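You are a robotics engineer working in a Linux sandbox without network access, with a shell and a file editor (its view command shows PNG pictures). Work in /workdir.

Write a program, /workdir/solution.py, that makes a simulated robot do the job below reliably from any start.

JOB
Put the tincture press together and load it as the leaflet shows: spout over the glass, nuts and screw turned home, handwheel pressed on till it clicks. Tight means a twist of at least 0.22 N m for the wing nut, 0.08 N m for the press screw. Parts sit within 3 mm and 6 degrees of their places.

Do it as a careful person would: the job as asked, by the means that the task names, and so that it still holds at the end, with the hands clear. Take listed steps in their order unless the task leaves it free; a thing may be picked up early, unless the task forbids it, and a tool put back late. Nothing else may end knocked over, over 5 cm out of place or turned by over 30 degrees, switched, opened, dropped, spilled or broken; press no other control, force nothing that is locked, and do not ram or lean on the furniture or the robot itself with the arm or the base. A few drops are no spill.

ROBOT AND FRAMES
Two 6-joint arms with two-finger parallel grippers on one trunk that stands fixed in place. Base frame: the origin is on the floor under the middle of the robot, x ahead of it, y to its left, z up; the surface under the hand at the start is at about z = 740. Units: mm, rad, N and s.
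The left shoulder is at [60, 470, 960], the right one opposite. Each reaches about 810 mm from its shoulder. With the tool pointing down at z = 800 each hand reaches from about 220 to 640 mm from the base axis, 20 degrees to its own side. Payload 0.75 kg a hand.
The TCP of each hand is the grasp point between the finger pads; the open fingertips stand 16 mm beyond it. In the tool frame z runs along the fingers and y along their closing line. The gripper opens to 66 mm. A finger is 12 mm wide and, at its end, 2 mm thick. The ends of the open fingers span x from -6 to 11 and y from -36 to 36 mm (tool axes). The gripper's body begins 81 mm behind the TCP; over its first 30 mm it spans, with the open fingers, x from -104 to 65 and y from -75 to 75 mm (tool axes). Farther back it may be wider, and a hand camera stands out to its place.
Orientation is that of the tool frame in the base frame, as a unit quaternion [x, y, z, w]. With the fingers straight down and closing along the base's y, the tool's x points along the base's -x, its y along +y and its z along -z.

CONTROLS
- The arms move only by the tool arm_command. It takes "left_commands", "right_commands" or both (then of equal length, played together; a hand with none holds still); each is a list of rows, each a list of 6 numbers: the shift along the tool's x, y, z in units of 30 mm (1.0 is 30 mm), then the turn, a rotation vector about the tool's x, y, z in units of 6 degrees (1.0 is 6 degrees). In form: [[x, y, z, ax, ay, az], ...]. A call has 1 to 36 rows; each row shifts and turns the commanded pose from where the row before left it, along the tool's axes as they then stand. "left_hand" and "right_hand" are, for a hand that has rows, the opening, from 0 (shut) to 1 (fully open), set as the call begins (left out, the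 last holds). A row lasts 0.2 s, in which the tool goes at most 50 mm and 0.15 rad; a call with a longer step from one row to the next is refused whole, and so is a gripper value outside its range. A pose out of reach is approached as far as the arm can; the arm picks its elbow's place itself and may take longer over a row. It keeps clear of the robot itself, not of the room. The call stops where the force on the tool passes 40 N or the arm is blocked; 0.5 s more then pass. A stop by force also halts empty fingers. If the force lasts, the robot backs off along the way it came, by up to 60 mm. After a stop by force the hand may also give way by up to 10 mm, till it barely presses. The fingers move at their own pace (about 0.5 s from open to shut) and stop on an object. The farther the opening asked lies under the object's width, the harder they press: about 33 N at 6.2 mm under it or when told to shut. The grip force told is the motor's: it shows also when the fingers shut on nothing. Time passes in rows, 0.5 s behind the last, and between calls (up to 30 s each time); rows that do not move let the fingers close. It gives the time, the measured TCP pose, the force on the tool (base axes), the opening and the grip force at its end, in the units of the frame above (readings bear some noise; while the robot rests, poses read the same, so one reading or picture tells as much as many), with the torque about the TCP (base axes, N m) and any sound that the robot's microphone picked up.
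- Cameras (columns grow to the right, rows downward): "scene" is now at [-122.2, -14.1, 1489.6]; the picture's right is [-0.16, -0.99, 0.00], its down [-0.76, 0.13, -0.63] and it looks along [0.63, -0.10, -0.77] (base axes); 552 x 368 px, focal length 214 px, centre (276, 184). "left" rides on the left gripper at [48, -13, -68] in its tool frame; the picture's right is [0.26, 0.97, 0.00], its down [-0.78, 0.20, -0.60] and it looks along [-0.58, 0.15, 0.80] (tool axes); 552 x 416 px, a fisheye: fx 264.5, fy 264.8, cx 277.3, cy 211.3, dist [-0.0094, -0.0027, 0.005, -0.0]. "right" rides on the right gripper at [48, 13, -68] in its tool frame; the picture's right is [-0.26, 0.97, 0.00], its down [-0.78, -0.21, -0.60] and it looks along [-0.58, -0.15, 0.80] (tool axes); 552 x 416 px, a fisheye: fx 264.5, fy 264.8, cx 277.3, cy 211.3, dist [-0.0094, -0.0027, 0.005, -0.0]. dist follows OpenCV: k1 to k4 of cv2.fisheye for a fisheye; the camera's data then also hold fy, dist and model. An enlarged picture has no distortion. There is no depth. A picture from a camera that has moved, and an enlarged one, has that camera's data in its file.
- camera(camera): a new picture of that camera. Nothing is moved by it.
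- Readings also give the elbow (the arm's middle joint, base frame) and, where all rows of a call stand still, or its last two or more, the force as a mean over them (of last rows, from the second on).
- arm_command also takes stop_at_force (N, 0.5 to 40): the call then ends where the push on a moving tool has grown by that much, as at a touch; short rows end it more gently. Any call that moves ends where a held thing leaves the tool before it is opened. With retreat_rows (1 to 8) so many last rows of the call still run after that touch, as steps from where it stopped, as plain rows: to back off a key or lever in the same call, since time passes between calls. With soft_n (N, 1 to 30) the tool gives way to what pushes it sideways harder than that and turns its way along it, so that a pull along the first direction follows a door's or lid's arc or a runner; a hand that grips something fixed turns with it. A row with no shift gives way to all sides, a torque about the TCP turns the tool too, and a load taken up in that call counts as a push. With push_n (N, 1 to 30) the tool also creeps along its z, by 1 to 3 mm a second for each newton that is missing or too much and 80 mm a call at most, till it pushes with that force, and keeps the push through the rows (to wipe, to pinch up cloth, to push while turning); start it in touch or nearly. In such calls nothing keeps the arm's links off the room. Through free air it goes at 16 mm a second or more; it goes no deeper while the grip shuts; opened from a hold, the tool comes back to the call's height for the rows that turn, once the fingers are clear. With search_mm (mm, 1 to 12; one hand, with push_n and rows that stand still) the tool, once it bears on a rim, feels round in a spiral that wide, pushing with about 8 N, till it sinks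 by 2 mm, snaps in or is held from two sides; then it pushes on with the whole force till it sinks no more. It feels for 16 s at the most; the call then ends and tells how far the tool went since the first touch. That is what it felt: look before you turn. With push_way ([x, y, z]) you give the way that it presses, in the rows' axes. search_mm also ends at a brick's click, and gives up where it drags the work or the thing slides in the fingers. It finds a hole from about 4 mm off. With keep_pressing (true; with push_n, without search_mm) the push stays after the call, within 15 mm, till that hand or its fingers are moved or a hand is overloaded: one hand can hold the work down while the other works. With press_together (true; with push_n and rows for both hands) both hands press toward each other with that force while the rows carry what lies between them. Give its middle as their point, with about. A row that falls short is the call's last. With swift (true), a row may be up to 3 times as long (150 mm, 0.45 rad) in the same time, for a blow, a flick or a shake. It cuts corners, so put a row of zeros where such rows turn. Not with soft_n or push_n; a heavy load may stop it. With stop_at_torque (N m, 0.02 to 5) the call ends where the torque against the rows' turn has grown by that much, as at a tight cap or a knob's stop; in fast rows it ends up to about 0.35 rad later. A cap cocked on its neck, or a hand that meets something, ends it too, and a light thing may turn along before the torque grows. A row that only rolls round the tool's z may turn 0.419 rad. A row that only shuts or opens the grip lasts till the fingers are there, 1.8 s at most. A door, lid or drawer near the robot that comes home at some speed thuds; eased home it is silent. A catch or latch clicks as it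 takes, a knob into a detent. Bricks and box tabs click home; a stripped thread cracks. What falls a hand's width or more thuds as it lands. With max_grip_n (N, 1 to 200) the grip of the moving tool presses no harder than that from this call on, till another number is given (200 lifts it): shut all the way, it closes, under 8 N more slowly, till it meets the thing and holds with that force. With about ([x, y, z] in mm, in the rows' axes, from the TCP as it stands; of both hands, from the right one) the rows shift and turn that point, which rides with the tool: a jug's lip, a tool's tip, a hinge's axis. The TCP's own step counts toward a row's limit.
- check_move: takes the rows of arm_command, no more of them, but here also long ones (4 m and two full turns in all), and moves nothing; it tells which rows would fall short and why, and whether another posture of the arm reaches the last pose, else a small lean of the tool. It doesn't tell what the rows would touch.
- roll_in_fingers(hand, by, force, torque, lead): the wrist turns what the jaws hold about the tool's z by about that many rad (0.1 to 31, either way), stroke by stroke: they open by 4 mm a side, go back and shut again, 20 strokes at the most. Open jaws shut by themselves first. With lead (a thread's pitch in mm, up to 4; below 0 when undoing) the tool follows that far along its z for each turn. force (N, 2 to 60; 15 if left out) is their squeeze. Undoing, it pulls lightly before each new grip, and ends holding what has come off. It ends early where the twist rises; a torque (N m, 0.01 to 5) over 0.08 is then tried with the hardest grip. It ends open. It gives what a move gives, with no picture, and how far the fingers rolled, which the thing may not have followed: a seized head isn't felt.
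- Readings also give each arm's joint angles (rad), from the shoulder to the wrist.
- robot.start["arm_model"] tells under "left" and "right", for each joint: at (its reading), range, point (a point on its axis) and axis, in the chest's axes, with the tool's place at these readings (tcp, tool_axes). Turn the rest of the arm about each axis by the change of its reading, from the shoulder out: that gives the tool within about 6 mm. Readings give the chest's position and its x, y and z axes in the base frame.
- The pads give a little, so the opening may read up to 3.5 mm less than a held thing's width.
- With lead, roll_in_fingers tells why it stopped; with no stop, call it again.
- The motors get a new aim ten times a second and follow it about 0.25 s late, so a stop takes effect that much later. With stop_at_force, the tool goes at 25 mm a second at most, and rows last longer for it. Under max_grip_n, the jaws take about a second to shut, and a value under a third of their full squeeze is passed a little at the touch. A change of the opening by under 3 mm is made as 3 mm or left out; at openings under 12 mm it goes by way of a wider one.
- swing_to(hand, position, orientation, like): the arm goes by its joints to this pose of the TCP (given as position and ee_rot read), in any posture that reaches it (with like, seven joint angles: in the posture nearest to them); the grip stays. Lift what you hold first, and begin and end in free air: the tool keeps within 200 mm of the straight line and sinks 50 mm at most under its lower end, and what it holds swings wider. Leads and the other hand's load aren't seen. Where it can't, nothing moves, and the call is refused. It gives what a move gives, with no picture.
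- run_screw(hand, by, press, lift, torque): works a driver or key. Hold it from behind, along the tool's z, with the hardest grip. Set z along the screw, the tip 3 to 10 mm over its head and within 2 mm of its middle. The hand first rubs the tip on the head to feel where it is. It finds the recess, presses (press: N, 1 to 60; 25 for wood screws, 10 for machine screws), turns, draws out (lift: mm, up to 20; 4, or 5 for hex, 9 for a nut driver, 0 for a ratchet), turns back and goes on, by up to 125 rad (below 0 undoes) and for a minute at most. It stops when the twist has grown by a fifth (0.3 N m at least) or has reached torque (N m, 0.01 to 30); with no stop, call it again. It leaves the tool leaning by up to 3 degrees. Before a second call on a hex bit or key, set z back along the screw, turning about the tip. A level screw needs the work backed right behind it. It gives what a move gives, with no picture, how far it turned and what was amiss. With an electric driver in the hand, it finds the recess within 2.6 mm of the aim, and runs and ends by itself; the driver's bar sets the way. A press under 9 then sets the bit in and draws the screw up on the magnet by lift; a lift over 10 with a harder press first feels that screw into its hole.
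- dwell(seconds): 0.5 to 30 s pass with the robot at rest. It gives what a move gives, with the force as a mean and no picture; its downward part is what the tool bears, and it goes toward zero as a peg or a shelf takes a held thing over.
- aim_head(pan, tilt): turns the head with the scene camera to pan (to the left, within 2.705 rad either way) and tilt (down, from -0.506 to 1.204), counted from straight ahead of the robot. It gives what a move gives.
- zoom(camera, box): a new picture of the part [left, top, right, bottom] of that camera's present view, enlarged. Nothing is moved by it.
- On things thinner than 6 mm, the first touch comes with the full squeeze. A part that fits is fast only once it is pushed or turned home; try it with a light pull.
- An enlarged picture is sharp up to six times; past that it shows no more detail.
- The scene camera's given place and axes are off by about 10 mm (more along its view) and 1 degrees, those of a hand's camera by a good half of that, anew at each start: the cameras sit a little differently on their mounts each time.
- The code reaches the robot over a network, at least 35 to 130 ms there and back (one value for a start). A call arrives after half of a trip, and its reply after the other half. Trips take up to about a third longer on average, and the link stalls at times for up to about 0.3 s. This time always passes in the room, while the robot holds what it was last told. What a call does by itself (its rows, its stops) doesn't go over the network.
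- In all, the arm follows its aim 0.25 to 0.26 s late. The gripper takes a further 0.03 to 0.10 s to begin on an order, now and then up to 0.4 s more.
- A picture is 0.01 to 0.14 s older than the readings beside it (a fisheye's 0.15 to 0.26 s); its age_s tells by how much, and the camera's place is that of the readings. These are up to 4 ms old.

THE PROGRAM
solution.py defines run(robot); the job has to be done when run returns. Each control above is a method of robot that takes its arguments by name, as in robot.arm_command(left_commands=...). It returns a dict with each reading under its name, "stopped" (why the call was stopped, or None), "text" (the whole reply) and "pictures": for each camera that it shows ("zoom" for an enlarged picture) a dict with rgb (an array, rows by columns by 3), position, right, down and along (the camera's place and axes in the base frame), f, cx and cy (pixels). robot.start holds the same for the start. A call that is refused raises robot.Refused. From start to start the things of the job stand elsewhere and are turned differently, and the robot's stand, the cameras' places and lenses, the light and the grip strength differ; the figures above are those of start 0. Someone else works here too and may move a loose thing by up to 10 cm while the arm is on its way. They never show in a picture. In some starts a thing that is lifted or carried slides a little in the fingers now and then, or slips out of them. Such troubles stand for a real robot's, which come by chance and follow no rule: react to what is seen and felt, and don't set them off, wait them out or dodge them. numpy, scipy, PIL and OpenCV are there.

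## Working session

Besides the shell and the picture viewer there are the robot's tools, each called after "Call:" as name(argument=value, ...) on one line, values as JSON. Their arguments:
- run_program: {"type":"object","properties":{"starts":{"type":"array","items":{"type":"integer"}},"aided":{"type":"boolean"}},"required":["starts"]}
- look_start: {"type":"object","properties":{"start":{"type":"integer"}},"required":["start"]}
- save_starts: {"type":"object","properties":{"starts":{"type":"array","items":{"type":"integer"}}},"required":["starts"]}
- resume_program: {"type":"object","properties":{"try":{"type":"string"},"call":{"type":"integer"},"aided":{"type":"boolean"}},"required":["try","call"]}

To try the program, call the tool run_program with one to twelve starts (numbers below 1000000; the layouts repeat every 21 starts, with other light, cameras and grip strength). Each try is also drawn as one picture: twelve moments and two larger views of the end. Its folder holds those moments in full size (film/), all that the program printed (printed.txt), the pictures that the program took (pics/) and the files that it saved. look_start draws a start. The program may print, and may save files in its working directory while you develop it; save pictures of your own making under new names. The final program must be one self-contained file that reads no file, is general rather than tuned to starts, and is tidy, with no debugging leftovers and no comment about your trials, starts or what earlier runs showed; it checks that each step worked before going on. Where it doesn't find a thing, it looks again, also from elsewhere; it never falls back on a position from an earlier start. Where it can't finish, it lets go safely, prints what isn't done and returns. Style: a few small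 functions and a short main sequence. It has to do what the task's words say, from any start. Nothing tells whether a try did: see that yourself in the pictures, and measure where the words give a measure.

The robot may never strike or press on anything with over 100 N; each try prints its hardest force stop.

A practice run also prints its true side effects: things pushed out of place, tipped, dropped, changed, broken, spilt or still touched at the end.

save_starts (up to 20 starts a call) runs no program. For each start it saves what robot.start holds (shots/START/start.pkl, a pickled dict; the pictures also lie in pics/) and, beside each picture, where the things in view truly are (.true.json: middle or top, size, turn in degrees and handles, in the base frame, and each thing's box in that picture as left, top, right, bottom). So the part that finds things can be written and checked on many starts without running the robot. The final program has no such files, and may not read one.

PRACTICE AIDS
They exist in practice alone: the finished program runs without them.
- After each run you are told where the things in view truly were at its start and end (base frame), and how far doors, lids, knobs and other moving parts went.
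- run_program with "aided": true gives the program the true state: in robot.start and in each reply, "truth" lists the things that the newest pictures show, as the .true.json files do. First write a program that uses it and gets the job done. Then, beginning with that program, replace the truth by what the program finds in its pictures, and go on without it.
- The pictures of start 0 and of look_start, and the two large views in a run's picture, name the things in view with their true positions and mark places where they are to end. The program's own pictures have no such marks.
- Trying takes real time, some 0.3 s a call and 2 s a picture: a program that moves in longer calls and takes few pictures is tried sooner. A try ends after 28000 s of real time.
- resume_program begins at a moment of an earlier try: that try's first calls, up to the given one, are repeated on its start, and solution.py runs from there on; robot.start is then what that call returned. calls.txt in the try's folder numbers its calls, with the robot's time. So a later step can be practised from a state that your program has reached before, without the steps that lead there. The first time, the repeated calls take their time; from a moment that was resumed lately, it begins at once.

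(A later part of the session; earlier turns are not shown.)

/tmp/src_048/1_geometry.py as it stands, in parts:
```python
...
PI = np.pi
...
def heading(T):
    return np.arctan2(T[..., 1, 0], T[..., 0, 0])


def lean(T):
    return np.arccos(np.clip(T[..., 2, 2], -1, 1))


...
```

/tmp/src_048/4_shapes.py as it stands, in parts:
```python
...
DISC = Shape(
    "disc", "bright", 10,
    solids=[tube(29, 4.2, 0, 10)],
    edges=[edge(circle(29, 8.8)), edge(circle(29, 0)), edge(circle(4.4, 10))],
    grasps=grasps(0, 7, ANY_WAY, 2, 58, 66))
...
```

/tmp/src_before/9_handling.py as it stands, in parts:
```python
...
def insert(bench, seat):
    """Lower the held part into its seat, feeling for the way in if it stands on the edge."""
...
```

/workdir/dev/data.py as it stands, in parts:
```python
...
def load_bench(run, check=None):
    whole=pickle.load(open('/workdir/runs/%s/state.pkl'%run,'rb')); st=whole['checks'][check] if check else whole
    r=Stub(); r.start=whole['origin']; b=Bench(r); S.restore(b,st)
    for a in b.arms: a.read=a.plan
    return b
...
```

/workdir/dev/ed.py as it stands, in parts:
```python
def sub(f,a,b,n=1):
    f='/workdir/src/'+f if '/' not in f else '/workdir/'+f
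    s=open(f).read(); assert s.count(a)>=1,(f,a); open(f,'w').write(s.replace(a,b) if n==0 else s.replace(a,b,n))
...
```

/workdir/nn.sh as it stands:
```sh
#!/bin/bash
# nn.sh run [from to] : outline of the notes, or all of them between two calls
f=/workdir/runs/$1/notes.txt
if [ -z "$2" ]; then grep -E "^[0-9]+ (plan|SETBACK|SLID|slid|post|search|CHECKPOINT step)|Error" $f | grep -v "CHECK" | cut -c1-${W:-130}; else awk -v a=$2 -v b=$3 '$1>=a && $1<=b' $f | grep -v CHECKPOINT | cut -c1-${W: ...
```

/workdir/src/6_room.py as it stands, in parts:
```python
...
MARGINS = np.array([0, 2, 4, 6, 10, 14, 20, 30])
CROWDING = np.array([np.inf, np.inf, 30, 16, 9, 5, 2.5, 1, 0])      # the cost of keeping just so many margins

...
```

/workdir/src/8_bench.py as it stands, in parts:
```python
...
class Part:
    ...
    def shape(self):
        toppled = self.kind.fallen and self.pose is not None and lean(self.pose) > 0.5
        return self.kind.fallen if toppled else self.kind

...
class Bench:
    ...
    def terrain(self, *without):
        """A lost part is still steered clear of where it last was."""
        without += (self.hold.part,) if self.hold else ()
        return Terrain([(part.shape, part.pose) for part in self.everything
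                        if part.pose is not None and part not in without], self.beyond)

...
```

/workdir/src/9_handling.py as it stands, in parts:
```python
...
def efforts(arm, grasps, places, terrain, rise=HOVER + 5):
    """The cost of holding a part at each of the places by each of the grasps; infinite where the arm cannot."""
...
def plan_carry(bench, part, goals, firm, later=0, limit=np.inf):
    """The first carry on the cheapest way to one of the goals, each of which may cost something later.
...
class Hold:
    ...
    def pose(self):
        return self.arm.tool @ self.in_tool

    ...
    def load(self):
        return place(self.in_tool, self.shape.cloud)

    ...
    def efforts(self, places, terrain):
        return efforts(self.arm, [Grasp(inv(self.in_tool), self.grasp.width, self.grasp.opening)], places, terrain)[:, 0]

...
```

```bash
cd /workdir/dev; python3 - <<'E'
import pickle,glob
for r,i in (('211',319),('213',649),('220',169),('221',1057),('229',464),('229',580)):
    log=pickle.load(open('/workdir/runs/048_start%s/log.pkl'%r,'rb')); o=log[i][2]; h='left' if 'left hand' in o['stopped'] else 'right'
    print(r,i,h,o[h+'_position'],o[h+'_finger_gap'])
    L=[l.strip()[:130] for l in open('/workdir/runs/048_start%s/notes.txt'%r) if l.split() and l.split()[0].isdigit() and i-24<=int(l.split()[0])<=i+2]
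    print('   '+'\n   '.join(L[-4:]))
E
```

```text
211 319 left [324.0, 330.2, 939.5] 65.6
   307 measure crossbar left 0.36 [-0.7 -1.1  0.2 -2.  -0.1 -0.2]
   307 SETBACK the crossbar is not where it was
   314 measure crossbar left 0.44 [ 2.9  1.1 -1.4 -0.6 -0.3 -0.2]
   321 measure crossbar left 0.08 [  -4.4   -9.7   15.5   24.3 -113.2 -113.2] [6.6 5.2 4.9]
213 649 right [275.2, -238.8, 924.3] 65.9
   628 measure crossbar right 0.28 [ -0.4  -1.3  21.9 178.2 -25.3   0. ] [21.1 17.5 13.4]
   630 measure crossbar right 0.13 [ -10.7  -31.6   23.6 -177.6   29.1   -0. ] [10.1  9.9  8.6]
   651 measure crossbar right 0.35 [ -0.4   1.4  22.  178.4  23.7  -0. ] [29.3 20.9 15.9]
220 169 right [264.5, -56.7, 940.2] 65.5
   156 measure crossbar left 0.54 [-1.7 -0.8 -3.8 -0.4  0.1 -0. ]
   156 SETBACK the crossbar is not where it was
   163 measure crossbar left 0.09 [ 0.3 -4.1 -3.3  6.7  0.   0. ]
   171 measure crossbar right 0.15 [  5.4   0.4  15.   13.4 120.5 120.5] [11.5  7.9  7.3]
221 1057 left [336.6, 40.6, 920.8] 65.6
   1041 measure crossbar right 0.51 [ 1.4  0.3 -3.3 -0.7  0.   0.1]
   1044 measure crossbar right 0.42 [ 0.4 -0.   0.3  0.   0.   0. ]
   1044 SETBACK the crossbar is not where it was
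   1052 measure crossbar left 0.42 [ 0.6 -2.3  3.1 -2.3  0.6  0.3]
229 464 right [309.1, -159.1, 936.3] 65.8
   450 plan crossbar right [ 315.  -127.8] goal [340.2  45.8 914.5] cost 10+11+0 tilt 0.77
   452 measure crossbar right 0.44 [-2.5  1.4 -3.5  6.1 -0.  -0. ]
   452 SETBACK the crossbar is not where it was
   459 measure crossbar right 0.26 [ 0.2  2.1 -4.3 -0.3 -0.1  0. ]
229 580 right [306.6, -213.3, 852.0] 29.4
   569 measure crossbar right 0.95 [-1.3  0.  -0.4 -0.  -0.   0.1]
   570 at [-0.1  0.3 -0.5 -0.1  0.1 -0.2] [-2.8 -4.   3.3]
   573 hand crossbar 0.82 gap 29.4 [ 0.5 -0.4  0.5 -0.1  0.1  0.2]
   575 hand crossbar 0.91 gap 29.4 [ 1.5 -0.5 -0.4 -0.1  0.3  0.4]
```

```bash
cd /workdir && rm -rf /tmp/src_049 && cp -r src /tmp/src_049
```

```text
(no output)
```

Call:
run_program(starts=[232,234,237,241,242,245,246,248,249,250])

```text
start 232: the program ran to its end; ended at 1837 s after 773 calls; force stops 0; side effects: none; picture: runs/049_start232/film.png
truly, at the start (base frame, mm): tincture press base middle [414.0, 46.0, 844.0], turned 14.0 degrees; dram glass middle [250.0, 37.0, 762.0], turned 69.0 degrees; spouted drip pan middle [472.0, 264.0, 749.0], turned 76.0 degrees; grooved drain disc middle [254.0, 373.0, 745.0], turned 108.0 degrees; perforated sleeve middle [469.0, 432.0, 772.0], turned -27.0 degrees; muslin herb bundle middle [236.0, 159.0, 760.0], turned -46.0 degrees; black press plate middle [233.0, -46.0, 757.0], turned 90.0 degrees; green crossbar middle [416.0, -110.0, 751.0], turned -3.0 degrees; wing nut middle [422.0, -377.0, 748.0], turned -97.0 degrees; wing nut middle [356.0, -332.0, 748.0], turned -26.0 degrees; press screw middle [441.0, -221.0, 803.0], turned -105.0 degrees; red handwheel middle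 [263.0, -190.0, 750.0], turned 160.0 degrees; press screw holder middle [441.0, -221.0, 760.0], turned -105.0 degrees
truly, at the end (base frame, mm): tincture press base middle [348.0, 63.0, 844.0], turned 47.0 degrees; dram glass middle [390.0, 23.0, 770.0], turned 116.0 degrees; spouted drip pan middle [341.0, 68.0, 805.0], turned 47.0 degrees; perforated sleeve middle [329.0, 80.0, 832.0], turned 70.0 degrees; black press plate middle [327.0, 81.0, 867.0], turned 138.0 degrees; green crossbar middle [329.0, 81.0, 926.0], turned 47.0 degrees; wing nut middle [278.0, 25.0, 942.0], turned 79.0 degrees; wing nut middle [380.0, 135.0, 942.0], turned 122.0 degrees; press screw middle [329.0, 81.0, 934.0], turned -27.0 degrees; red handwheel middle [329.0, 81.0, 990.0], turned 63.0 degrees; press screw holder middle [440.0, -222.0, 760.0], turned -105.0 degrees
real 2062 0 setbacks 326 MB

start 234: the program ran to its end; ended at 2005 s after 812 calls; force stops 0; side effects: none; picture: runs/049_start234/film.png
truly, at the start (base frame, mm): tincture press base middle [475.0, 36.0, 844.0], turned 133.0 degrees; dram glass middle [247.0, 43.0, 762.0], turned -98.0 degrees; spouted drip pan middle [429.0, 298.0, 749.0], turned -68.0 degrees; grooved drain disc middle [269.0, 328.0, 745.0], turned 70.0 degrees; perforated sleeve middle [299.0, 442.0, 772.0], turned 163.0 degrees; muslin herb bundle middle [247.0, 203.0, 760.0], turned -180.0 degrees; black press plate middle [468.0, -311.0, 757.0], turned 82.0 degrees; green crossbar middle [289.0, -197.0, 751.0], turned 55.0 degrees; wing nut middle [194.0, -68.0, 748.0], turned -166.0 degrees; wing nut middle [258.0, -23.0, 748.0], turned 40.0 degrees; press screw middle [418.0, -181.0, 803.0],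 turned -105.0 degrees; red handwheel middle [509.0, -179.0, 750.0], turned 115.0 degrees; press screw holder middle [418.0, -181.0, 760.0], turned -105.0 degrees
truly, at the end (base frame, mm): tincture press base middle [316.0, 49.0, 844.0], turned 97.0 degrees; dram glass middle [374.0, 55.0, 770.0], turned 164.0 degrees; spouted drip pan middle [307.0, 48.0, 805.0], turned 96.0 degrees; grooved drain disc middle [288.0, 46.0, 805.0], turned 93.0 degrees; perforated sleeve middle [288.0, 46.0, 832.0], turned -35.0 degrees; black press plate middle [288.0, 47.0, 867.0], turned -166.0 degrees; green crossbar middle [290.0, 47.0, 926.0], turned -83.0 degrees; wing nut middle [299.0, -28.0, 942.0], turned 144.0 degrees; wing nut middle [282.0, 121.0, 942.0], turned 123.0 degrees; press screw middle [290.0, 47.0, 934.0], turned -143.0 degrees; red handwheel middle [290.0, 47.0, 990.0], turned 37.0 degrees; tincture press leaflet middle [635.0, 410.0, 873.0], turned -90.0 degrees
real 2204 0 setbacks 375 MB

start 237: the program ran to its end; ended at 2228 s after 935 calls; force stops 0; side effects: none; picture: runs/049_start237/film.png
truly, at the start (base frame, mm): tincture press base middle [516.0, 40.0, 844.0], turned -93.0 degrees; dram glass middle [267.0, 266.0, 762.0], turned -172.0 degrees; spouted drip pan middle [299.0, 113.0, 749.0], turned -96.0 degrees; grooved drain disc middle [531.0, 258.0, 745.0], turned 154.0 degrees; perforated sleeve middle [465.0, 472.0, 772.0], turned 39.0 degrees; muslin herb bundle middle [244.0, 432.0, 760.0], turned 99.0 degrees; black press plate middle [293.0, -83.0, 757.0], turned 113.0 degrees; green crossbar middle [570.0, -203.0, 751.0], turned 86.0 degrees; wing nut middle [222.0, 205.0, 748.0], turned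 -31.0 degrees; wing nut middle [205.0, -255.0, 748.0], turned -87.0 degrees; press screw middle [452.0, -149.0, 803.0], turned -86.0 degrees; red handwheel middle [413.0, -249.0, 750.0], turned 129.0 degrees; press screw holder middle [452.0, -149.0, 760.0], turned -86.0 degrees
truly, at the end (base frame, mm): tincture press base middle [311.0, 11.0, 844.0], turned 10.0 degrees; dram glass middle [321.0, -46.0, 770.0], turned -101.0 degrees; spouted drip pan middle [310.0, 19.0, 805.0], turned 10.0 degrees; perforated sleeve middle [307.0, 36.0, 832.0], turned 80.0 degrees; black press plate middle [307.0, 37.0, 867.0], turned -41.0 degrees; green crossbar middle [307.0, 36.0, 926.0], turned -170.0 degrees; wing nut middle [380.0, 50.0, 942.0], turned -141.0 degrees; wing nut middle [233.0, 23.0, 942.0], turned 70.0 degrees; press screw middle [307.0, 36.0, 934.0], turned 11.0 degrees; red handwheel middle [307.0, 36.0, 990.0], turned 11.0 degrees
real 2313 1 setbacks 500 MB

start 241: the program ran to its end; ended at 2039 s after 851 calls; force stops 0; side effects: none; picture: runs/049_start241/film.png
truly, at the start (base frame, mm): tincture press base middle [489.0, -14.0, 844.0], turned -79.0 degrees; dram glass middle [259.0, 175.0, 762.0], turned 113.0 degrees; spouted drip pan middle [447.0, 472.0, 749.0], turned 95.0 degrees; grooved drain disc middle [392.0, 245.0, 745.0], turned 122.0 degrees; perforated sleeve middle [519.0, 196.0, 772.0], turned -51.0 degrees; muslin herb bundle middle [338.0, 117.0, 760.0], turned -4.0 degrees; black press plate middle [218.0, -175.0, 757.0], turned 22.0 degrees; green crossbar middle [399.0, -349.0, 751.0], turned 71.0 degrees; wing nut middle [342.0, 20.0, 748.0], turned 53.0 degrees; wing nut middle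 [358.0, -203.0, 748.0], turned -104.0 degrees; press screw middle [598.0, -225.0, 803.0], turned -57.0 degrees; red handwheel middle [211.0, -20.0, 750.0], turned 164.0 degrees
truly, at the end (base frame, mm): tincture press base middle [413.0, -211.0, 844.0], turned -122.0 degrees; dram glass middle [364.0, -181.0, 770.0], turned -20.0 degrees; spouted drip pan middle [420.0, -215.0, 805.0], turned -121.0 degrees; grooved drain disc middle [435.0, -225.0, 805.0], turned -157.0 degrees; perforated sleeve middle [436.0, -224.0, 832.0], turned 23.0 degrees; black press plate middle [437.0, -224.0, 867.0], turned 110.0 degrees; green crossbar middle [435.0, -226.0, 926.0], turned -122.0 degrees; wing nut middle [474.0, -161.0, 942.0], turned -107.0 degrees; wing nut middle [395.0, -289.0, 942.0], turned -2.0 degrees; press screw middle [435.0, -226.0, 934.0], turned -137.0 degrees; red handwheel middle [435.0, -226.0, 990.0], turned 132.0 degrees
real 2242 2 setbacks 675 MB

start 242: the program ran to its end; ended at 1911 s after 834 calls; force stops 0; side effects: none; picture: runs/049_start242/film.png
truly, at the start (base frame, mm): tincture press base middle [529.0, -97.0, 844.0], turned 80.0 degrees; dram glass middle [343.0, 128.0, 762.0], turned -110.0 degrees; spouted drip pan middle [566.0, 111.0, 749.0], turned -87.0 degrees; grooved drain disc middle [452.0, 293.0, 745.0], turned -127.0 degrees; perforated sleeve middle [434.0, 120.0, 772.0], turned -100.0 degrees; muslin herb bundle middle [233.0, -38.0, 760.0], turned 14.0 degrees; black press plate middle [494.0, -426.0, 757.0], turned 106.0 degrees; green crossbar middle [340.0, -118.0, 751.0], turned 62.0 degrees; wing nut middle [410.0, -344.0, 748.0], turned 62.0 degrees; wing nut middle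 [322.0, -312.0, 748.0], turned 134.0 degrees; press screw middle [558.0, -283.0, 803.0], turned -102.0 degrees; red handwheel middle [324.0, -416.0, 750.0], turned -154.0 degrees; press screw holder middle [558.0, -283.0, 760.0], turned -102.0 degrees
truly, at the end (base frame, mm): tincture press base middle [394.0, -124.0, 844.0], turned 150.0 degrees; dram glass middle [424.0, -74.0, 770.0], turned 131.0 degrees; spouted drip pan middle [389.0, -131.0, 805.0], turned 150.0 degrees; perforated sleeve middle [379.0, -146.0, 832.0], turned -122.0 degrees; black press plate middle [378.0, -147.0, 867.0], turned 77.0 degrees; green crossbar middle [381.0, -146.0, 926.0], turned -30.0 degrees; wing nut middle [317.0, -108.0, 942.0], turned -103.0 degrees; wing nut middle [446.0, -184.0, 942.0], turned 105.0 degrees; press screw middle [381.0, -146.0, 934.0], turned -135.0 degrees; red handwheel middle [381.0, -146.0, 990.0], turned 135.0 degrees; press screw holder middle [557.0, -284.0, 760.0], turned -102.0 degrees
real 2114 2 setbacks 484 MB

start 245: the program ran to its end; ended at 2109 s after 838 calls; force stops 0; side effects: none; picture: runs/049_start245/film.png
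truly, at the start (base frame, mm): tincture press base middle [447.0, 294.0, 844.0], turned -3.0 degrees; dram glass middle [274.0, 582.0, 762.0], turned 78.0 degrees; spouted drip pan middle [410.0, 493.0, 749.0], turned -85.0 degrees; grooved drain disc middle [290.0, 491.0, 745.0], turned 83.0 degrees; perforated sleeve middle [407.0, 671.0, 772.0], turned 128.0 degrees; muslin herb bundle middle [532.0, 534.0, 760.0], turned 94.0 degrees; black press plate middle [318.0, 24.0, 757.0], turned -85.0 degrees; green crossbar middle [543.0, 149.0, 751.0], turned 12.0 degrees; wing nut middle [479.0, -48.0, 748.0], turned 93.0 degrees; wing nut middle [431.0, -104.0, 748.0], turned 100.0 degrees; press screw middle [526.0, 35.0, 803.0], turned -89.0 degrees; red handwheel middle [266.0, 129.0, 750.0], turned 139.0 degrees; press screw holder middle [526.0, 35.0, 760.0], turned -89.0 degrees
truly, at the end (base frame, mm): tincture press base middle [446.0, 293.0, 844.0], turned -4.0 degrees; dram glass middle [441.0, 235.0, 770.0], turned -92.0 degrees; spouted drip pan middle [445.0, 301.0, 805.0], turned -5.0 degrees; grooved drain disc middle [447.0, 319.0, 805.0], turned 140.0 degrees; perforated sleeve middle [446.0, 320.0, 832.0], turned -87.0 degrees; black press plate middle [445.0, 320.0, 867.0], turned -64.0 degrees; green crossbar middle [448.0, 319.0, 926.0], turned 176.0 degrees; wing nut middle [373.0, 324.0, 942.0], turned -110.0 degrees; wing nut middle [522.0, 314.0, 942.0], turned -32.0 degrees; press screw middle [448.0, 319.0, 934.0], turned -124.0 degrees; red handwheel middle [448.0, 319.0, 990.0], turned 146.0 degrees
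real 2138 2 setbacks 646 MB

start 246: the program ran to its end; ended at 2045 s after 814 calls; force stops 0; side effects: none; picture: runs/049_start246/film.png
truly, at the start (base frame, mm): tincture press base middle [548.0, -68.0, 844.0], turned -87.0 degrees; dram glass middle [318.0, 252.0, 762.0], turned 33.0 degrees; spouted drip pan middle [459.0, 175.0, 749.0], turned -17.0 degrees; grooved drain disc middle [240.0, 338.0, 745.0], turned 83.0 degrees; perforated sleeve middle [391.0, -2.0, 772.0], turned 120.0 degrees; muslin herb bundle middle [364.0, 391.0, 760.0], turned 159.0 degrees; black press plate middle [279.0, 111.0, 757.0], turned 136.0 degrees; green crossbar middle [420.0, -229.0, 751.0], turned -5.0 degrees; wing nut middle [283.0, -78.0, 748.0], turned 35.0 degrees; wing nut middle [288.0, -148.0, 748.0], turned -118.0 degrees; press screw middle [415.0, -326.0, 803.0], turned -84.0 degrees; red handwheel middle [304.0, -500.0, 750.0], turned -119.0 degrees; press screw holder middle [415.0, -326.0, 760.0], turned -84.0 degrees; tincture press leaflet middle [716.0, 274.0, 873.0], turned -96.0 degrees
truly, at the end (base frame, mm): tincture press base middle [345.0, -128.0, 844.0], turned 6.0 degrees; dram glass middle [351.0, -185.0, 770.0], turned -157.0 degrees; spouted drip pan middle [343.0, -120.0, 805.0], turned 6.0 degrees; grooved drain disc middle [340.0, -102.0, 805.0], turned -135.0 degrees; perforated sleeve middle [341.0, -101.0, 832.0], turned 141.0 degrees; muslin herb bundle middle [341.0, -103.0, 830.0], turned -54.0 degrees; black press plate middle [341.0, -101.0, 867.0], turned -50.0 degrees; green crossbar middle [342.0, -102.0, 926.0], turned -174.0 degrees; wing nut middle [417.0, -94.0, 942.0], turned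 -115.0 degrees; wing nut middle [268.0, -110.0, 942.0], turned -22.0 degrees; press screw middle [342.0, -102.0, 934.0], turned -84.0 degrees; red handwheel middle [342.0, -102.0, 990.0], turned 97.0 degrees; press screw holder middle [415.0, -326.0, 760.0], turned -84.0 degrees
real 2165 1 setbacks 612 MB

start 248: the program ran to its end; ended at 2310 s after 942 calls; force stops 0; side effects: none; picture: runs/049_start248/film.png
truly, at the start (base frame, mm): tincture press base middle [512.0, 28.0, 844.0], turned -43.0 degrees; dram glass middle [419.0, 375.0, 762.0], turned -108.0 degrees; spouted drip pan middle [582.0, 295.0, 749.0], turned 77.0 degrees; grooved drain disc middle [433.0, 225.0, 745.0], turned 151.0 degrees; perforated sleeve middle [274.0, 60.0, 772.0], turned 69.0 degrees; muslin herb bundle middle [289.0, 220.0, 760.0], turned -14.0 degrees; black press plate middle [308.0, -64.0, 757.0], turned -156.0 degrees; green crossbar middle [555.0, -178.0, 751.0], turned -4.0 degrees; wing nut middle [307.0, -233.0, 748.0], turned 133.0 degrees; wing nut middle [294.0, -147.0, 748.0], turned 72.0 degrees; press screw middle [407.0, -190.0, 803.0], turned -107.0 degrees; red handwheel middle [323.0, -337.0, 750.0], turned 105.0 degrees; press screw holder middle [407.0, -190.0, 760.0], turned -107.0 degrees
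truly, at the end (base frame, mm): tincture press base middle [335.0, 73.0, 844.0], turned -7.0 degrees; dram glass middle [328.0, 16.0, 770.0], turned -40.0 degrees; spouted drip pan middle [335.0, 81.0, 805.0], turned -8.0 degrees; grooved drain disc middle [338.0, 98.0, 805.0], turned 25.0 degrees; perforated sleeve middle [338.0, 98.0, 832.0], turned -165.0 degrees; black press plate middle [338.0, 98.0, 867.0], turned 156.0 degrees; green crossbar middle [338.0, 99.0, 926.0], turned 173.0 degrees; wing nut middle [412.0, 90.0, 942.0], turned 84.0 degrees; wing nut middle [263.0, 108.0, 942.0], turned 52.0 degrees; press screw middle [338.0, 99.0, 934.0], turned 129.0 degrees; red handwheel middle [338.0, 99.0, 990.0], turned -50.0 degrees; press screw holder middle [409.0, -189.0, 760.0], turned -107.0 degrees
real 2321 2 setbacks 527 MB

start 249: the program ran to its end; ended at 2246 s after 873 calls; force stops 0; side effects: none; picture: runs/049_start249/film.png
truly, at the start (base frame, mm): tincture press base middle [487.0, 47.0, 844.0], turned 92.0 degrees; dram glass middle [403.0, 426.0, 762.0], turned -176.0 degrees; spouted drip pan middle [480.0, 264.0, 749.0], turned -20.0 degrees; grooved drain disc middle [315.0, 274.0, 745.0], turned 12.0 degrees; perforated sleeve middle [307.0, 161.0, 772.0], turned -162.0 degrees; muslin herb bundle middle [253.0, 383.0, 760.0], turned -13.0 degrees; black press plate middle [273.0, -138.0, 757.0], turned -50.0 degrees; green crossbar middle [439.0, -107.0, 751.0], turned 6.0 degrees; wing nut middle [294.0, 39.0, 748.0], turned -136.0 degrees; wing nut middle [433.0, -411.0, 748.0], turned 42.0 degrees; press screw middle [519.0, -239.0, 803.0], turned -87.0 degrees; red handwheel middle [322.0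, -255.0, 750.0], turned -4.0 degrees; press screw holder middle [519.0, -239.0, 760.0], turned -87.0 degrees
truly, at the end (base frame, mm): tincture press base middle [330.0, -37.0, 844.0], turned 92.0 degrees; dram glass middle [387.0, -34.0, 770.0], turned 97.0 degrees; spouted drip pan middle [320.0, -36.0, 805.0], turned 92.0 degrees; grooved drain disc middle [302.0, -37.0, 805.0], turned 120.0 degrees; perforated sleeve middle [301.0, -36.0, 832.0], turned 170.0 degrees; muslin herb bundle middle [302.0, -34.0, 830.0], turned 148.0 degrees; black press plate middle [300.0, -36.0, 867.0], turned -152.0 degrees; green crossbar middle [303.0, -37.0, 926.0], turned 92.0 degrees; wing nut middle [301.0, 38.0, 942.0], turned 152.0 degrees; wing nut middle [306.0, -112.0, 942.0], turned 90.0 degrees; press screw middle [303.0, -37.0, 934.0], turned -73.0 degrees; red handwheel middle [303.0, -37.0, 990.0], turned -163.0 degrees; press screw holder middle [518.0, -239.0, 760.0], turned -87.0 degrees
real 2346 2 setbacks 423 MB

start 250: the program ran to its end; ended at 840 s after 305 calls; force stops 0; side effects: none; picture: runs/049_start250/film.png
truly, at the start (base frame, mm): tincture press base middle [512.0, 3.0, 844.0], turned 105.0 degrees; dram glass middle [395.0, -157.0, 762.0], turned -101.0 degrees; spouted drip pan middle [576.0, 231.0, 749.0], turned -98.0 degrees; grooved drain disc middle [326.0, -64.0, 745.0], turned 109.0 degrees; perforated sleeve middle [402.0, 402.0, 772.0], turned 156.0 degrees; muslin herb bundle middle [585.0, 440.0, 760.0], turned 60.0 degrees; black press plate middle [318.0, -251.0, 757.0], turned 125.0 degrees; green crossbar middle [598.0, -157.0, 751.0], turned 4.0 degrees; wing nut middle [534.0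, -233.0, 748.0], turned -34.0 degrees; wing nut middle [381.0, -334.0, 748.0], turned -53.0 degrees; press screw middle [421.0, -258.0, 803.0], turned -88.0 degrees; red handwheel middle [399.0, -413.0, 750.0], turned -9.0 degrees; press screw holder middle [421.0, -258.0, 760.0], turned -88.0 degrees
truly, at the end (base frame, mm): tincture press base middle [373.0, 47.0, 844.0], turned 90.0 degrees; dram glass middle [431.0, 47.0, 770.0], turned -38.0 degrees; spouted drip pan middle [366.0, 47.0, 805.0], turned 90.0 degrees; grooved drain disc middle [313.0, -138.0, 745.0], turned -25.0 degrees; perforated sleeve middle [402.0, 402.0, 772.0], turned 156.0 degrees; muslin herb bundle middle [585.0, 440.0, 760.0], turned 60.0 degrees; black press plate middle [319.0, -251.0, 757.0], turned 125.0 degrees; green crossbar middle [598.0, -157.0, 751.0], turned 4.0 degrees; wing nut middle [500.0, -375.0, 751.0], turned -18.0 degrees; wing nut middle [312.0, -322.0, 751.0], turned 34.0 degrees; press screw middle [421.0, -258.0, 803.0], turned -88.0 degrees; red handwheel middle [399.0, -413.0, 750.0], turned -9.0 degrees; press screw holder middle [421.0, -258.0, 760.0], turned -88.0 degrees
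Stopped: no hand can take the disc there. Not mounted: disc, sleeve, bundle, plate, crossbar, wing nut, wing nut, press screw, handwheel
real 1143 10 setbacks 315 MB
```

```bash
cd /workdir; export W=140; ./nn.sh 049_start250; ./nn.sh 049_start250 255 305 | head -30; for s in 232 234 237 241 242 245 246 248 249; do grep -E "SETBACK" runs/049_start$s/notes.txt | cut -c1-130 | sed "s/^/$s: /"; done
```

```text
71 slide 180 ('l', '33+7', [-124.0, 109.0]) ('r', '34+8', [-77.0, -91.0]) [364.6  35.8] turn -14 short -9
71 plan disc right [323.6 -62.5] goal [ 312. -138.  740.] cost 0+0+23 tilt 0.00
87 plan wing nut right [ 540. -220.] goal [ 502.  -372.   744.4] cost 14+27+19 tilt 0.30
106 plan wing nut right [ 390.  -323.9] goal [ 312.  -326.   744.4] cost 20+41+7 tilt 0.10
133 post 13.7
148 slid 161.0 of 165.0 13.7 [ 14.9 -13.4  -6.4] [ 5.3 -5.   1.6] None
153 SLID [-5.4 -9.4 -0.1  0.1 -0.   2.1] short 21 margin 40.0
153 slide 127 ('r', '35+10', [-91.0, -92.0]) [367.6  34.7] turn -34 short -6
163 post 13.7
176 slid 129.0 of 129.0 13.8 [13.5 17.2 -7.1] [7.9 2.8 1.3] None
183 SLID [ -2.  -15.9   0.4   0.1   0.   -8.4] short 11 margin 34.0
183 slide 112 ('l', '28+7', [-29.0, 9.0]) [367.3  45.2] turn 9 short -15
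190 post 13.7
195 slid 28.0 of 30.0 13.7 [13.3 -9.9 -6. ] [13.6  3.5  0.2] None
200 SLID [ 4.2 -4.   0.6  0.   0.   0.2] short -12 margin 38.0
215 plan glass right [ 391.8 -154.5] goal [429.1  49.6 748. ] cost 5+45+0 tilt 0.38
236 plan pan left [589.2 233.4] goal [343.4  47.7 796.2] cost 7+10+0 tilt 0.60
275 SETBACK no hand can take the disc there 
280 SETBACK no hand can take the disc there 
285 SETBACK no hand can take the disc there 
290 SETBACK no hand can take the disc there 
292 SETBACK no hand can take the disc there 
294 SETBACK no hand can take the disc there 
296 SETBACK no hand can take the disc there 
298 SETBACK no hand can take the disc there 
300 SETBACK no hand can take the disc there 
302 SETBACK no hand can take the disc there 
255 hand pan 0.66 gap 3.3 [-0.6 -0.8  6.3  4.2 -5.2  1.8]
256 measure base left 0.74 [-0.3 -0.  -0.5 -0.1  0.2  0. ] 
256 off [-1.3  2.6  0.5  5.7  1.9 -1.4]
258 hand pan 0.56 gap 3.3 [-1.  -1.3  7.   4.4 -5.7  2. ]
259 measure base left 0.71 [ 0.1 -0.2 -0.3  0.   0.2 -0.1] 
259 off [-1.2  1.2  0.9  0.4  0.3 -0.2]
264 hand pan 0.58 gap 3.3 [-1.3 -1.9  7.7  4.6 -6.1  2.2]
265 measure base left 0.71 [-0.  -0.1  0.1 -0.1  0.1 -0. ] 
265 off [-1.4 -0.4  0.7  0.3  0.5 -0.3]
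270 depth -2.5 [-2.1 -0.  -1.5] [-4.   4.1  2.4]
274 measure base left 0.81 [ 0.1  0.1  0.6 -0.1  0.   0.1] 
275 measure pan left 0.83 [ 0.6 -3.5  2.  -0.4 -0.3 -0.9] 
275 SITS pan [1.5 0.8 0.4 1.2] 0.8
275 SITS pan [1.5 0.8 0.4 1.2] 0.8
275 SITS disc [189.4  57.2   0.6   0. ] -61.2
275 SETBACK no hand can take the disc there 
280 SITS disc [189.4  57.2   0.6   0. ] -61.2
280 SETBACK no hand can take the disc there 
285 SITS disc [189.4  57.2   0.6   0. ] -61.2
285 SETBACK no hand can take the disc there 
290 SITS disc [189.4  57.2   0.6   0. ] -61.2
290 SETBACK no hand can take the disc there 
292 SITS disc [189.4  57.2   0.6   0. ] -61.2
292 SETBACK no hand can take the disc there 
294 SITS disc [189.4  57.2   0.6   0. ] -61.2
294 SETBACK no hand can take the disc there 
296 SITS disc [189.4  57.2   0.6   0. ] -61.2
296 SETBACK no hand can take the disc there 
298 SITS disc [189.4  57.2   0.6   0. ] -61.2
298 SETBACK no hand can take the disc there 
237: 415 SETBACK the sleeve is not in the hand as it should be 
241: 321 SETBACK the sleeve has slid in the hand 
241: 806 SETBACK the fingers did not get round the handwheel 
242: 267 SETBACK the pan did not go into its place 
242: 344 SETBACK the sleeve has slid in the hand 
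245: 96 SETBACK the wing nut has slid in the hand 
245: 171 SETBACK the wing nut is not in the hand as it should be 
246: 172 SETBACK the wing nut is not in the hand as it should be 
248: 130 SETBACK the wing nut is not where it was 
248: 184 SETBACK the wing nut is not in the hand as it should be 
249: 45 SETBACK the bundle is not in view 
249: 403 SETBACK the bundle is not where it was 
```

```bash
cd /workdir/dev; cat top.py | head -30; python3 - <<'E'
from data import *
b=load_bench('049_start250')
for p in b.everything: print(p.shape.name,p.pose[:3,3],round(float(heading(p.pose))*57.3),p.lost,p.mounted)
d=b.parts[2]; t=b.terrain(d)
for a in b.arms:
    a.misses=[]
    print(a.name,np.sort(efforts(a,DISC.grasps,d.pose[None],t)[0])[:5], np.sort(efforts(a,DISC.grasps,b.base.pose@d.seats,t).min(0))[:5])
E
```

```text
# top.py run[:checkpoint] ... : the bench from above
from data import *
def top(b,label=''):
    t=b.terrain(); h=t.levels[...,0]-TABLE
    im=np.dstack([np.full(h.shape,235)]*3).astype(np.uint8); im[b.beyond>20]=(215,215,235); im[t.unknown>TABLE]=(235,200,200); im[b.inside<0]=(150,150,150)
    c=cv2.applyColorMap(np.uint8(np.clip(h*1.2+20,0,255)),cv2.COLORMAP_JET)[...,::-1]; im[h>0]=c[h>0]
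    im=np.ascontiguousarray(im[::-1,::-1][20:-50,60:-60])
    for p in b.everything:
        if p.pose is not None:
            i,j=cells(p.pose[:3,3]); cv2.putText(im,p.shape.name.split()[-1][:5]+'?'*bool(p.lost),(int(839-j-60)+8,int(419-i-20)),0,.4,(0,0,0),1)
    cv2.putText(im,label,(4,14),0,.5,(0,0,0),1); return im
if __name__=='__main__': sheet([top(load_bench(*a.split(':')),a) for a in sys.argv[1:]],2)
base [371.33  48.31 738.81] 90 False False
holder [ 419.97 -253.65  737.2 ] 2 False False
glass [428.97  48.88 746.47] 61 False True
pan [344.86  48.61 794.96] 89 False True
disc [ 311.48 -138.38  739.7 ] -135 False False
sleeve [397.43 405.24 739.1 ] 0 False False
bundle [579.46 444.95 741.58] 0 False False
plate [ 317.84 -249.31  738.11] 0 False False
crossbar [ 596.93 -151.49  739.33] 4 False False
wing nut [ 500.55 -372.02  739.81] 161 False False
wing nut [ 312.69 -320.46  739.5 ] -147 False False
press screw [ 420.51 -254.92  744.99] 93 False False
handwheel [ 400.42 -409.82  740.41] 82 False False
left [14.84 16.51 16.9  18.82 30.42] [30.14 30.14 30.14 30.14 30.14]
right [0.02 0.02 0.02 0.02 0.02] [inf inf inf inf inf]
```

```bash
cd /workdir/dev; tail -22 ../runs/049_start250/notes.txt | cut -c1-150; python3 - <<'E'
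from data import *
for chk in (None,'step4'):
    b=load_bench('049_start250',chk)
    d=b.parts[2]; t=b.terrain(d)
    for a in b.arms:
        c=efforts(a,DISC.grasps,b.base.pose@d.seats,t)
        print(a.name,np.sort(c.min(0))[:5], np.isfinite(c).sum())
    try: plan_carry(b,d,b.base.pose@d.seats,True)
    except Setback as e: print(e)
    print(b.base.pose[:3,3], b.parts[1].pose[:3,3], inv(b.base.pose)@b.parts[1].pose)
E
```

```text
275 CHECKPOINT pan on
275 CHECKPOINT step4
275 SITS disc [189.4  57.2   0.6   0. ] -61.2
275 SETBACK no hand can take the disc there 
280 SITS disc [189.4  57.2   0.6   0. ] -61.2
280 SETBACK no hand can take the disc there 
285 SITS disc [189.4  57.2   0.6   0. ] -61.2
285 SETBACK no hand can take the disc there 
290 SITS disc [189.4  57.2   0.6   0. ] -61.2
290 SETBACK no hand can take the disc there 
292 SITS disc [189.4  57.2   0.6   0. ] -61.2
292 SETBACK no hand can take the disc there 
294 SITS disc [189.4  57.2   0.6   0. ] -61.2
294 SETBACK no hand can take the disc there 
296 SITS disc [189.4  57.2   0.6   0. ] -61.2
296 SETBACK no hand can take the disc there 
298 SITS disc [189.4  57.2   0.6   0. ] -61.2
298 SETBACK no hand can take the disc there 
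300 SITS disc [189.4  57.2   0.6   0. ] -61.2
300 SETBACK no hand can take the disc there 
302 SITS disc [189.4  57.2   0.6   0. ] -61.2
302 SETBACK no hand can take the disc there 
left [30.14 30.14 30.14 30.14 30.14] 120
right [inf inf inf inf inf] 0
no hand can take the disc there
[371.33  48.31 738.81] [344.86  48.61 794.96] [[ 1.    0.02 -0.    0.  ]
 [-0.02  1.    0.   26.8 ]
 [ 0.   -0.    1.   56.  ]
 [ 0.    0.    0.    1.  ]]
left [30.14 30.14 30.14 30.14 30.14] 120
right [inf inf inf inf inf] 0
no hand can take the disc there
[371.33  48.31 738.81] [344.86  48.61 794.96] [[ 1.    0.02 -0.    0.  ]
 [-0.02  1.    0.   26.8 ]
 [ 0.   -0.    1.   56.  ]
 [ 0.    0.    0.    1.  ]]
```

```bash
cd /workdir && python3 - <<'E'
import sys; sys.path.insert(0,'dev')
from ed import *
sub('6_room.py','np.array([np.inf, np.inf, 30,','np.array([np.inf, 150, 30,')
E
cd dev; python3 top.py 049_start250; python3 - <<'E'
from data import *
b=load_bench('049_start250','step4')
d=b.parts[2]; t=b.terrain(d); tilt=np.round(PI-lean(np.array([g.tool for g in DISC.grasps])),1)
for a in b.arms:
    c=efforts(a,DISC.grasps,b.base.pose@d.seats,t).min(0); p=efforts(a,DISC.grasps,d.pose[None],t)[0]
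    print(a.name,[(float(k),float(c[tilt==k].min().round()),float(p[tilt==k].min().round())) for k in np.unique(tilt)])
plan_carry(b,d,b.base.pose@d.seats,True)
E
```

```text
left [(0.0, 30.0, inf), (0.2, 152.0, inf), (0.4, 155.0, 17.0), (0.6, 157.0, 15.0), (0.8, 160.0, inf)]
right [(0.0, inf, 0.0), (0.2, 154.0, 2.0), (0.4, 156.0, 5.0), (0.6, 157.0, 7.0), (0.8, 160.0, 11.0)]
plan disc right [ 311.5 -138.4] goal [344.9  48.6 799. ] cost 2+154+0 tilt 0.20
```

View /workdir/pics/a.png

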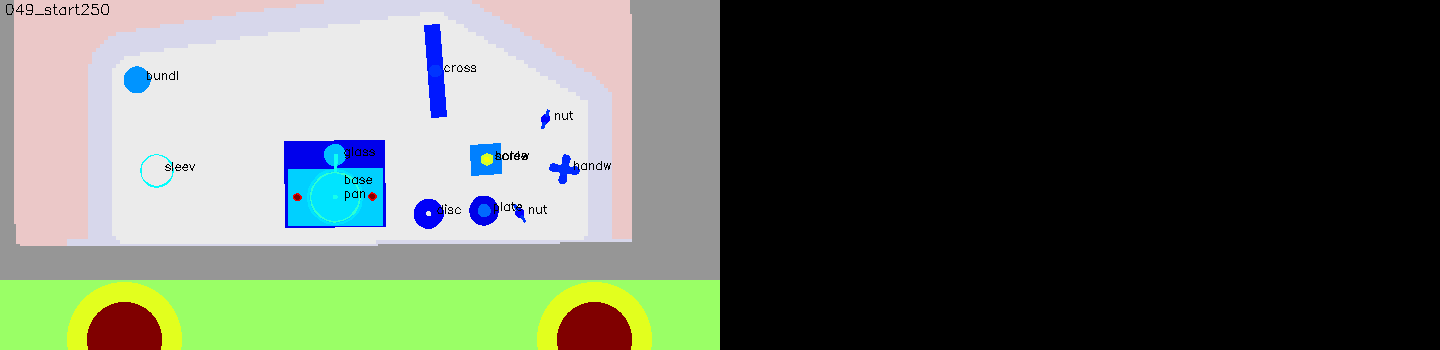

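```bash
cd /workdir; export W=125; f(){ echo "== $1"; ./nn.sh 049_start$1 $2 $3 | grep -vE "^[0-9]+ (off|SITS|measure base)"; }; f 237 395 450; f 241 305 350; f 242 328 372; f 241 795 822; f 249 1 50 | tail -4; f 249 398 415
```

```text
== 237
398 hand disc 0.87 gap 55.9 [-0.2 -0.3 -2.1 -0.6 -0.3  0.8]
400 depth 2.4 [-0.4 -0.7  2.5] [0.2 0.3 2.6]
401 depth -2.5 [-0.3 -0.8 -0.7] [0.5 0.2 6. ]
406 measure disc left 0.87 [ 0.7  0.5 -0.  -0.2 -0.1 -0. ] 
406 plan sleeve left [466.7 471.8] goal [306.7  35.2 800.1] cost 0+3+0 tilt 0.02
409 measure sleeve left 0.82 [-1.4 -0.3  0.2  0.8  0.7  0. ] 
411 measure sleeve left 0.83 [-0.3  0.2  0.5  0.2  0.  -0. ] 
412 at [-0.8  0.7 -1.2  0.1 -0.2  0. ] [0.9 0.2 2.3]
415 hand sleeve 0.31 gap 0.0 [-3.9 -0.7  1.  -0.5 -4.3 -0.7]
415 SETBACK the sleeve is not in the hand as it should be 
422 measure sleeve left 0.93 [ 9.3  4.1  0.3 -0.   0.   0. ] 
422 measure sleeve left 0.93 [ 0.  0.  0.  0. -0. -0.] 
422 plan sleeve left [476.1 474.3] goal [306.7  35.2 800.1] cost 0+3+0 tilt 0.00
426 measure sleeve left 0.75 [-0.1 -0.1 -1.   0.4  0.3 -0. ] 
428 measure sleeve left 0.76 [-0.3  0.6  0.8  0.1 -0.   0. ] 
429 at [ 1.4 -0.7  0.9  0.3  0.1  0.4] [ 0.6 -0.3  2.3]
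432 hand sleeve 0.82 gap 3.0 [-0.2  0.3 -1.3 -0.   0.5 -0.3]
435 hand sleeve 0.89 gap 3.0 [-0.2  0.3 -1.7 -0.4 -0.4 -0.4]
439 hand sleeve 0.86 gap 3.0 [-0.2  0.3 -1.2 -0.1  0.4 -0.4]
441 depth 2.3 [-1.9 -0.9  1.9] [-1.   1.2  0.9]
442 depth -2.5 [-1.6 -1.6  0.4] [ 0.7 -3.5  7.1]
447 measure sleeve left 0.93 [ 1.   0.4 -0.7 -0.   0.2 -0. ] 
447 plan bundle left [244.6 430.5] goal [306.4  34.4 851.5] cost 3+2+0 tilt 0.20
450 measure bundle left 0.93 [-0.3  0.2  1.1 -0.2  0.   0. ] 
== 241
306 depth 3.3 [-0.6  0.9  4.2] [1.1 1.1 2.7]
307 depth -2.5 [-0.2  0.6  0.5] [ 0.3 -0.5  6.9]
312 measure disc right 0.77 [ 0.8  0.6 -4.5  0.   0.  -0. ] 
312 plan sleeve right [302.4 -57. ] goal [ 441.4 -225.6  801. ] cost 0+1+0 tilt 0.01
315 measure sleeve right 0.93 [-3.7  2.3  1.2 -0.1  0.4 -0. ] 
317 measure sleeve right 0.92 [ 0.5 -0.2  0.3 -0.1 -0.  -0. ] 
318 at [ 1.7 -1.   0.3  0.1  0.4 -0.2] [ 0.4 -0.5  1.6]
321 hand sleeve 0.68 gap 2.9 [ -3.7   1.    2.2  -0.8 -11.7   0.7]
321 SETBACK the sleeve has slid in the hand 
324 hand sleeve 0.75 gap 2.9 [ -3.6   1.5   2.4  -0.3 -12.7   0.9]
331 measure sleeve right 0.89 [-5.4  5.3  1.7 -0.1 -0.  -0. ] 
336 plan sleeve right [301.6 -35.1] goal [ 441.4 -225.6  801. ] cost 0+1+0 tilt 0.00
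339 measure sleeve right 0.66 [-0.  -0.5  0.1 -0.5  1.1  0. ] 
341 measure sleeve right 0.85 [ 0.5  0.3  0.1  0.1 -0.7 -0. ] 
342 at [ 1.3  0.7  1.   0.1  0.1 -0.1] [-1.  -1.5  2.5]
345 hand sleeve 0.97 gap 3.0 [ 0.2  0.1 -1.8  0.1 -0.3  0.3]
348 hand sleeve 0.82 gap 2.9 [-0.   0.  -0.4  0.4 -0.1  0. ]
== 242
329 measure sleeve right 0.87 [-0.1  0.   0.6 -0.1  0.1  0. ] 
330 at [-2.   0.4  1.4  0.1 -0.   0.1] [1.1 2.7 2.2]
333 hand sleeve 0.90 gap 5.3 [-1.1 -1.9 -4.8 -1.4 -1.  -0.1]
335 hand sleeve 0.72 gap 5.2 [-0.9 -1.6 -4.2 -1.6 -1.5 -0.1]
341 hand sleeve 0.82 gap 5.2 [-5.3 -0.9  2.6 -0.1 11.9  0.5]
344 hand sleeve 0.81 gap 5.0 [-5.3 -0.8  3.2 -0.1 11.8  0.6]
344 SETBACK the sleeve has slid in the hand 
346 hand sleeve 0.95 gap 5.0 [-1.  -1.7 -3.8 -2.   0.8 -0.1]
352 measure sleeve right 0.92 [-0.4  0.  -0.9 -0.   0.  -0. ] 
357 plan sleeve right [384.5  48.3] goal [ 378.2 -143.5  800.1] cost 4+5+0 tilt 0.25
360 measure sleeve right 0.91 [ 0.5 -0.1 -0.8  0.  -0.2 -0. ] 
362 measure sleeve right 0.88 [ 0.  -0.1 -0.  -0.   0.   0. ] 
363 at [ 0.6 -0.   0.8  0.1  0.1 -0.3] [0.6 0.8 2.7]
366 hand sleeve 0.89 gap 3.1 [-1.1 -0.4 -1.6  0.4 -0.3  0.3]
368 hand sleeve 0.85 gap 3.0 [-1.  -0.3 -1.4  0.5 -0.3  0.3]
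371 hand sleeve 0.89 gap 3.1 [-1.  -0.4 -1.4  0.5 -0.3  0.3]
== 241
796 measure press screw right 0.87 [-1.2  0.4  0.3  0.2  0.2  1.7] [86.5 84.8 72.1 72.1 71.2]
799 measure press screw right 0.84 [ 0.6 -0.4 -0.3  0.1  0.1  0.2] [84.  83.2 71.7 70.8 69.8]
799 measure press screw right 0.85 [-0.2  0.2  0.   0.1  0.1 -0.1] 
799 plan handwheel right [217.6 -17. ] goal [ 438.8 -226.9  982.9] cost 7+2+0 tilt 0.20
802 measure handwheel right 0.78 [-1.3 -0.3  0.8  0.1 -0.1  0.1] 
805 measure handwheel right 0.75 [ 0.1  0.2  0.3  0.1 -0.  -0.1] 
806 at [  3.8  -1.  -15.3   0.1  -0.1  -0.4] [ 0.5 -1.9  1.5]
806 SETBACK the fingers did not get round the handwheel 
814 measure press screw right 0.85 [ -0.7  -0.   -0.6   0.1   0.2 179.4] [84.8 83.9 75.9 74.5 74.5]
814 measure press screw right 0.86 [ 0.1  0.3  0.   0.1 -0.1  0.1] 
814 plan handwheel right [217.3 -18.2] goal [ 438.9 -226.8  983.4] cost 6+5+0 tilt 0.41
817 measure handwheel right 0.84 [ 0.6 -0.5  0.1 -0.1  0.1 -0. ] 
820 measure handwheel right 0.77 [ 0.4  0.   0.3 -0.1 -0.3  0.2] 
821 at [ 0.2  0.4  0.2  0.  -0.  -0.1] [0.9 1.2 2.7]
45 sight [89.6 89.3 91.7 87.3 86.5 85.2 85.6 86.  82.9 86.3]
45 sight [89.7 88.3 91.7 87.2 86.5 85.4 85.6 86.2 83.4 86. ]
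45 sight [89.9 88.3 91.7 87.  86.5 85.2 85.6 86.2 83.2 86.2]
45 SETBACK the bundle is not in view 
== 249
399 measure bundle left 0.95 [  6.9 -13.7  -1.9   0.1   0.1  -0. ] 
403 measure bundle left 0.37 [ 14.1 -15.1   5.5  -0.    0.1  -0. ] 
403 SETBACK the bundle is not where it was 
410 measure bundle left 0.32 [ 16.8 -17.    0.4   0.    0.   -0. ] 
```

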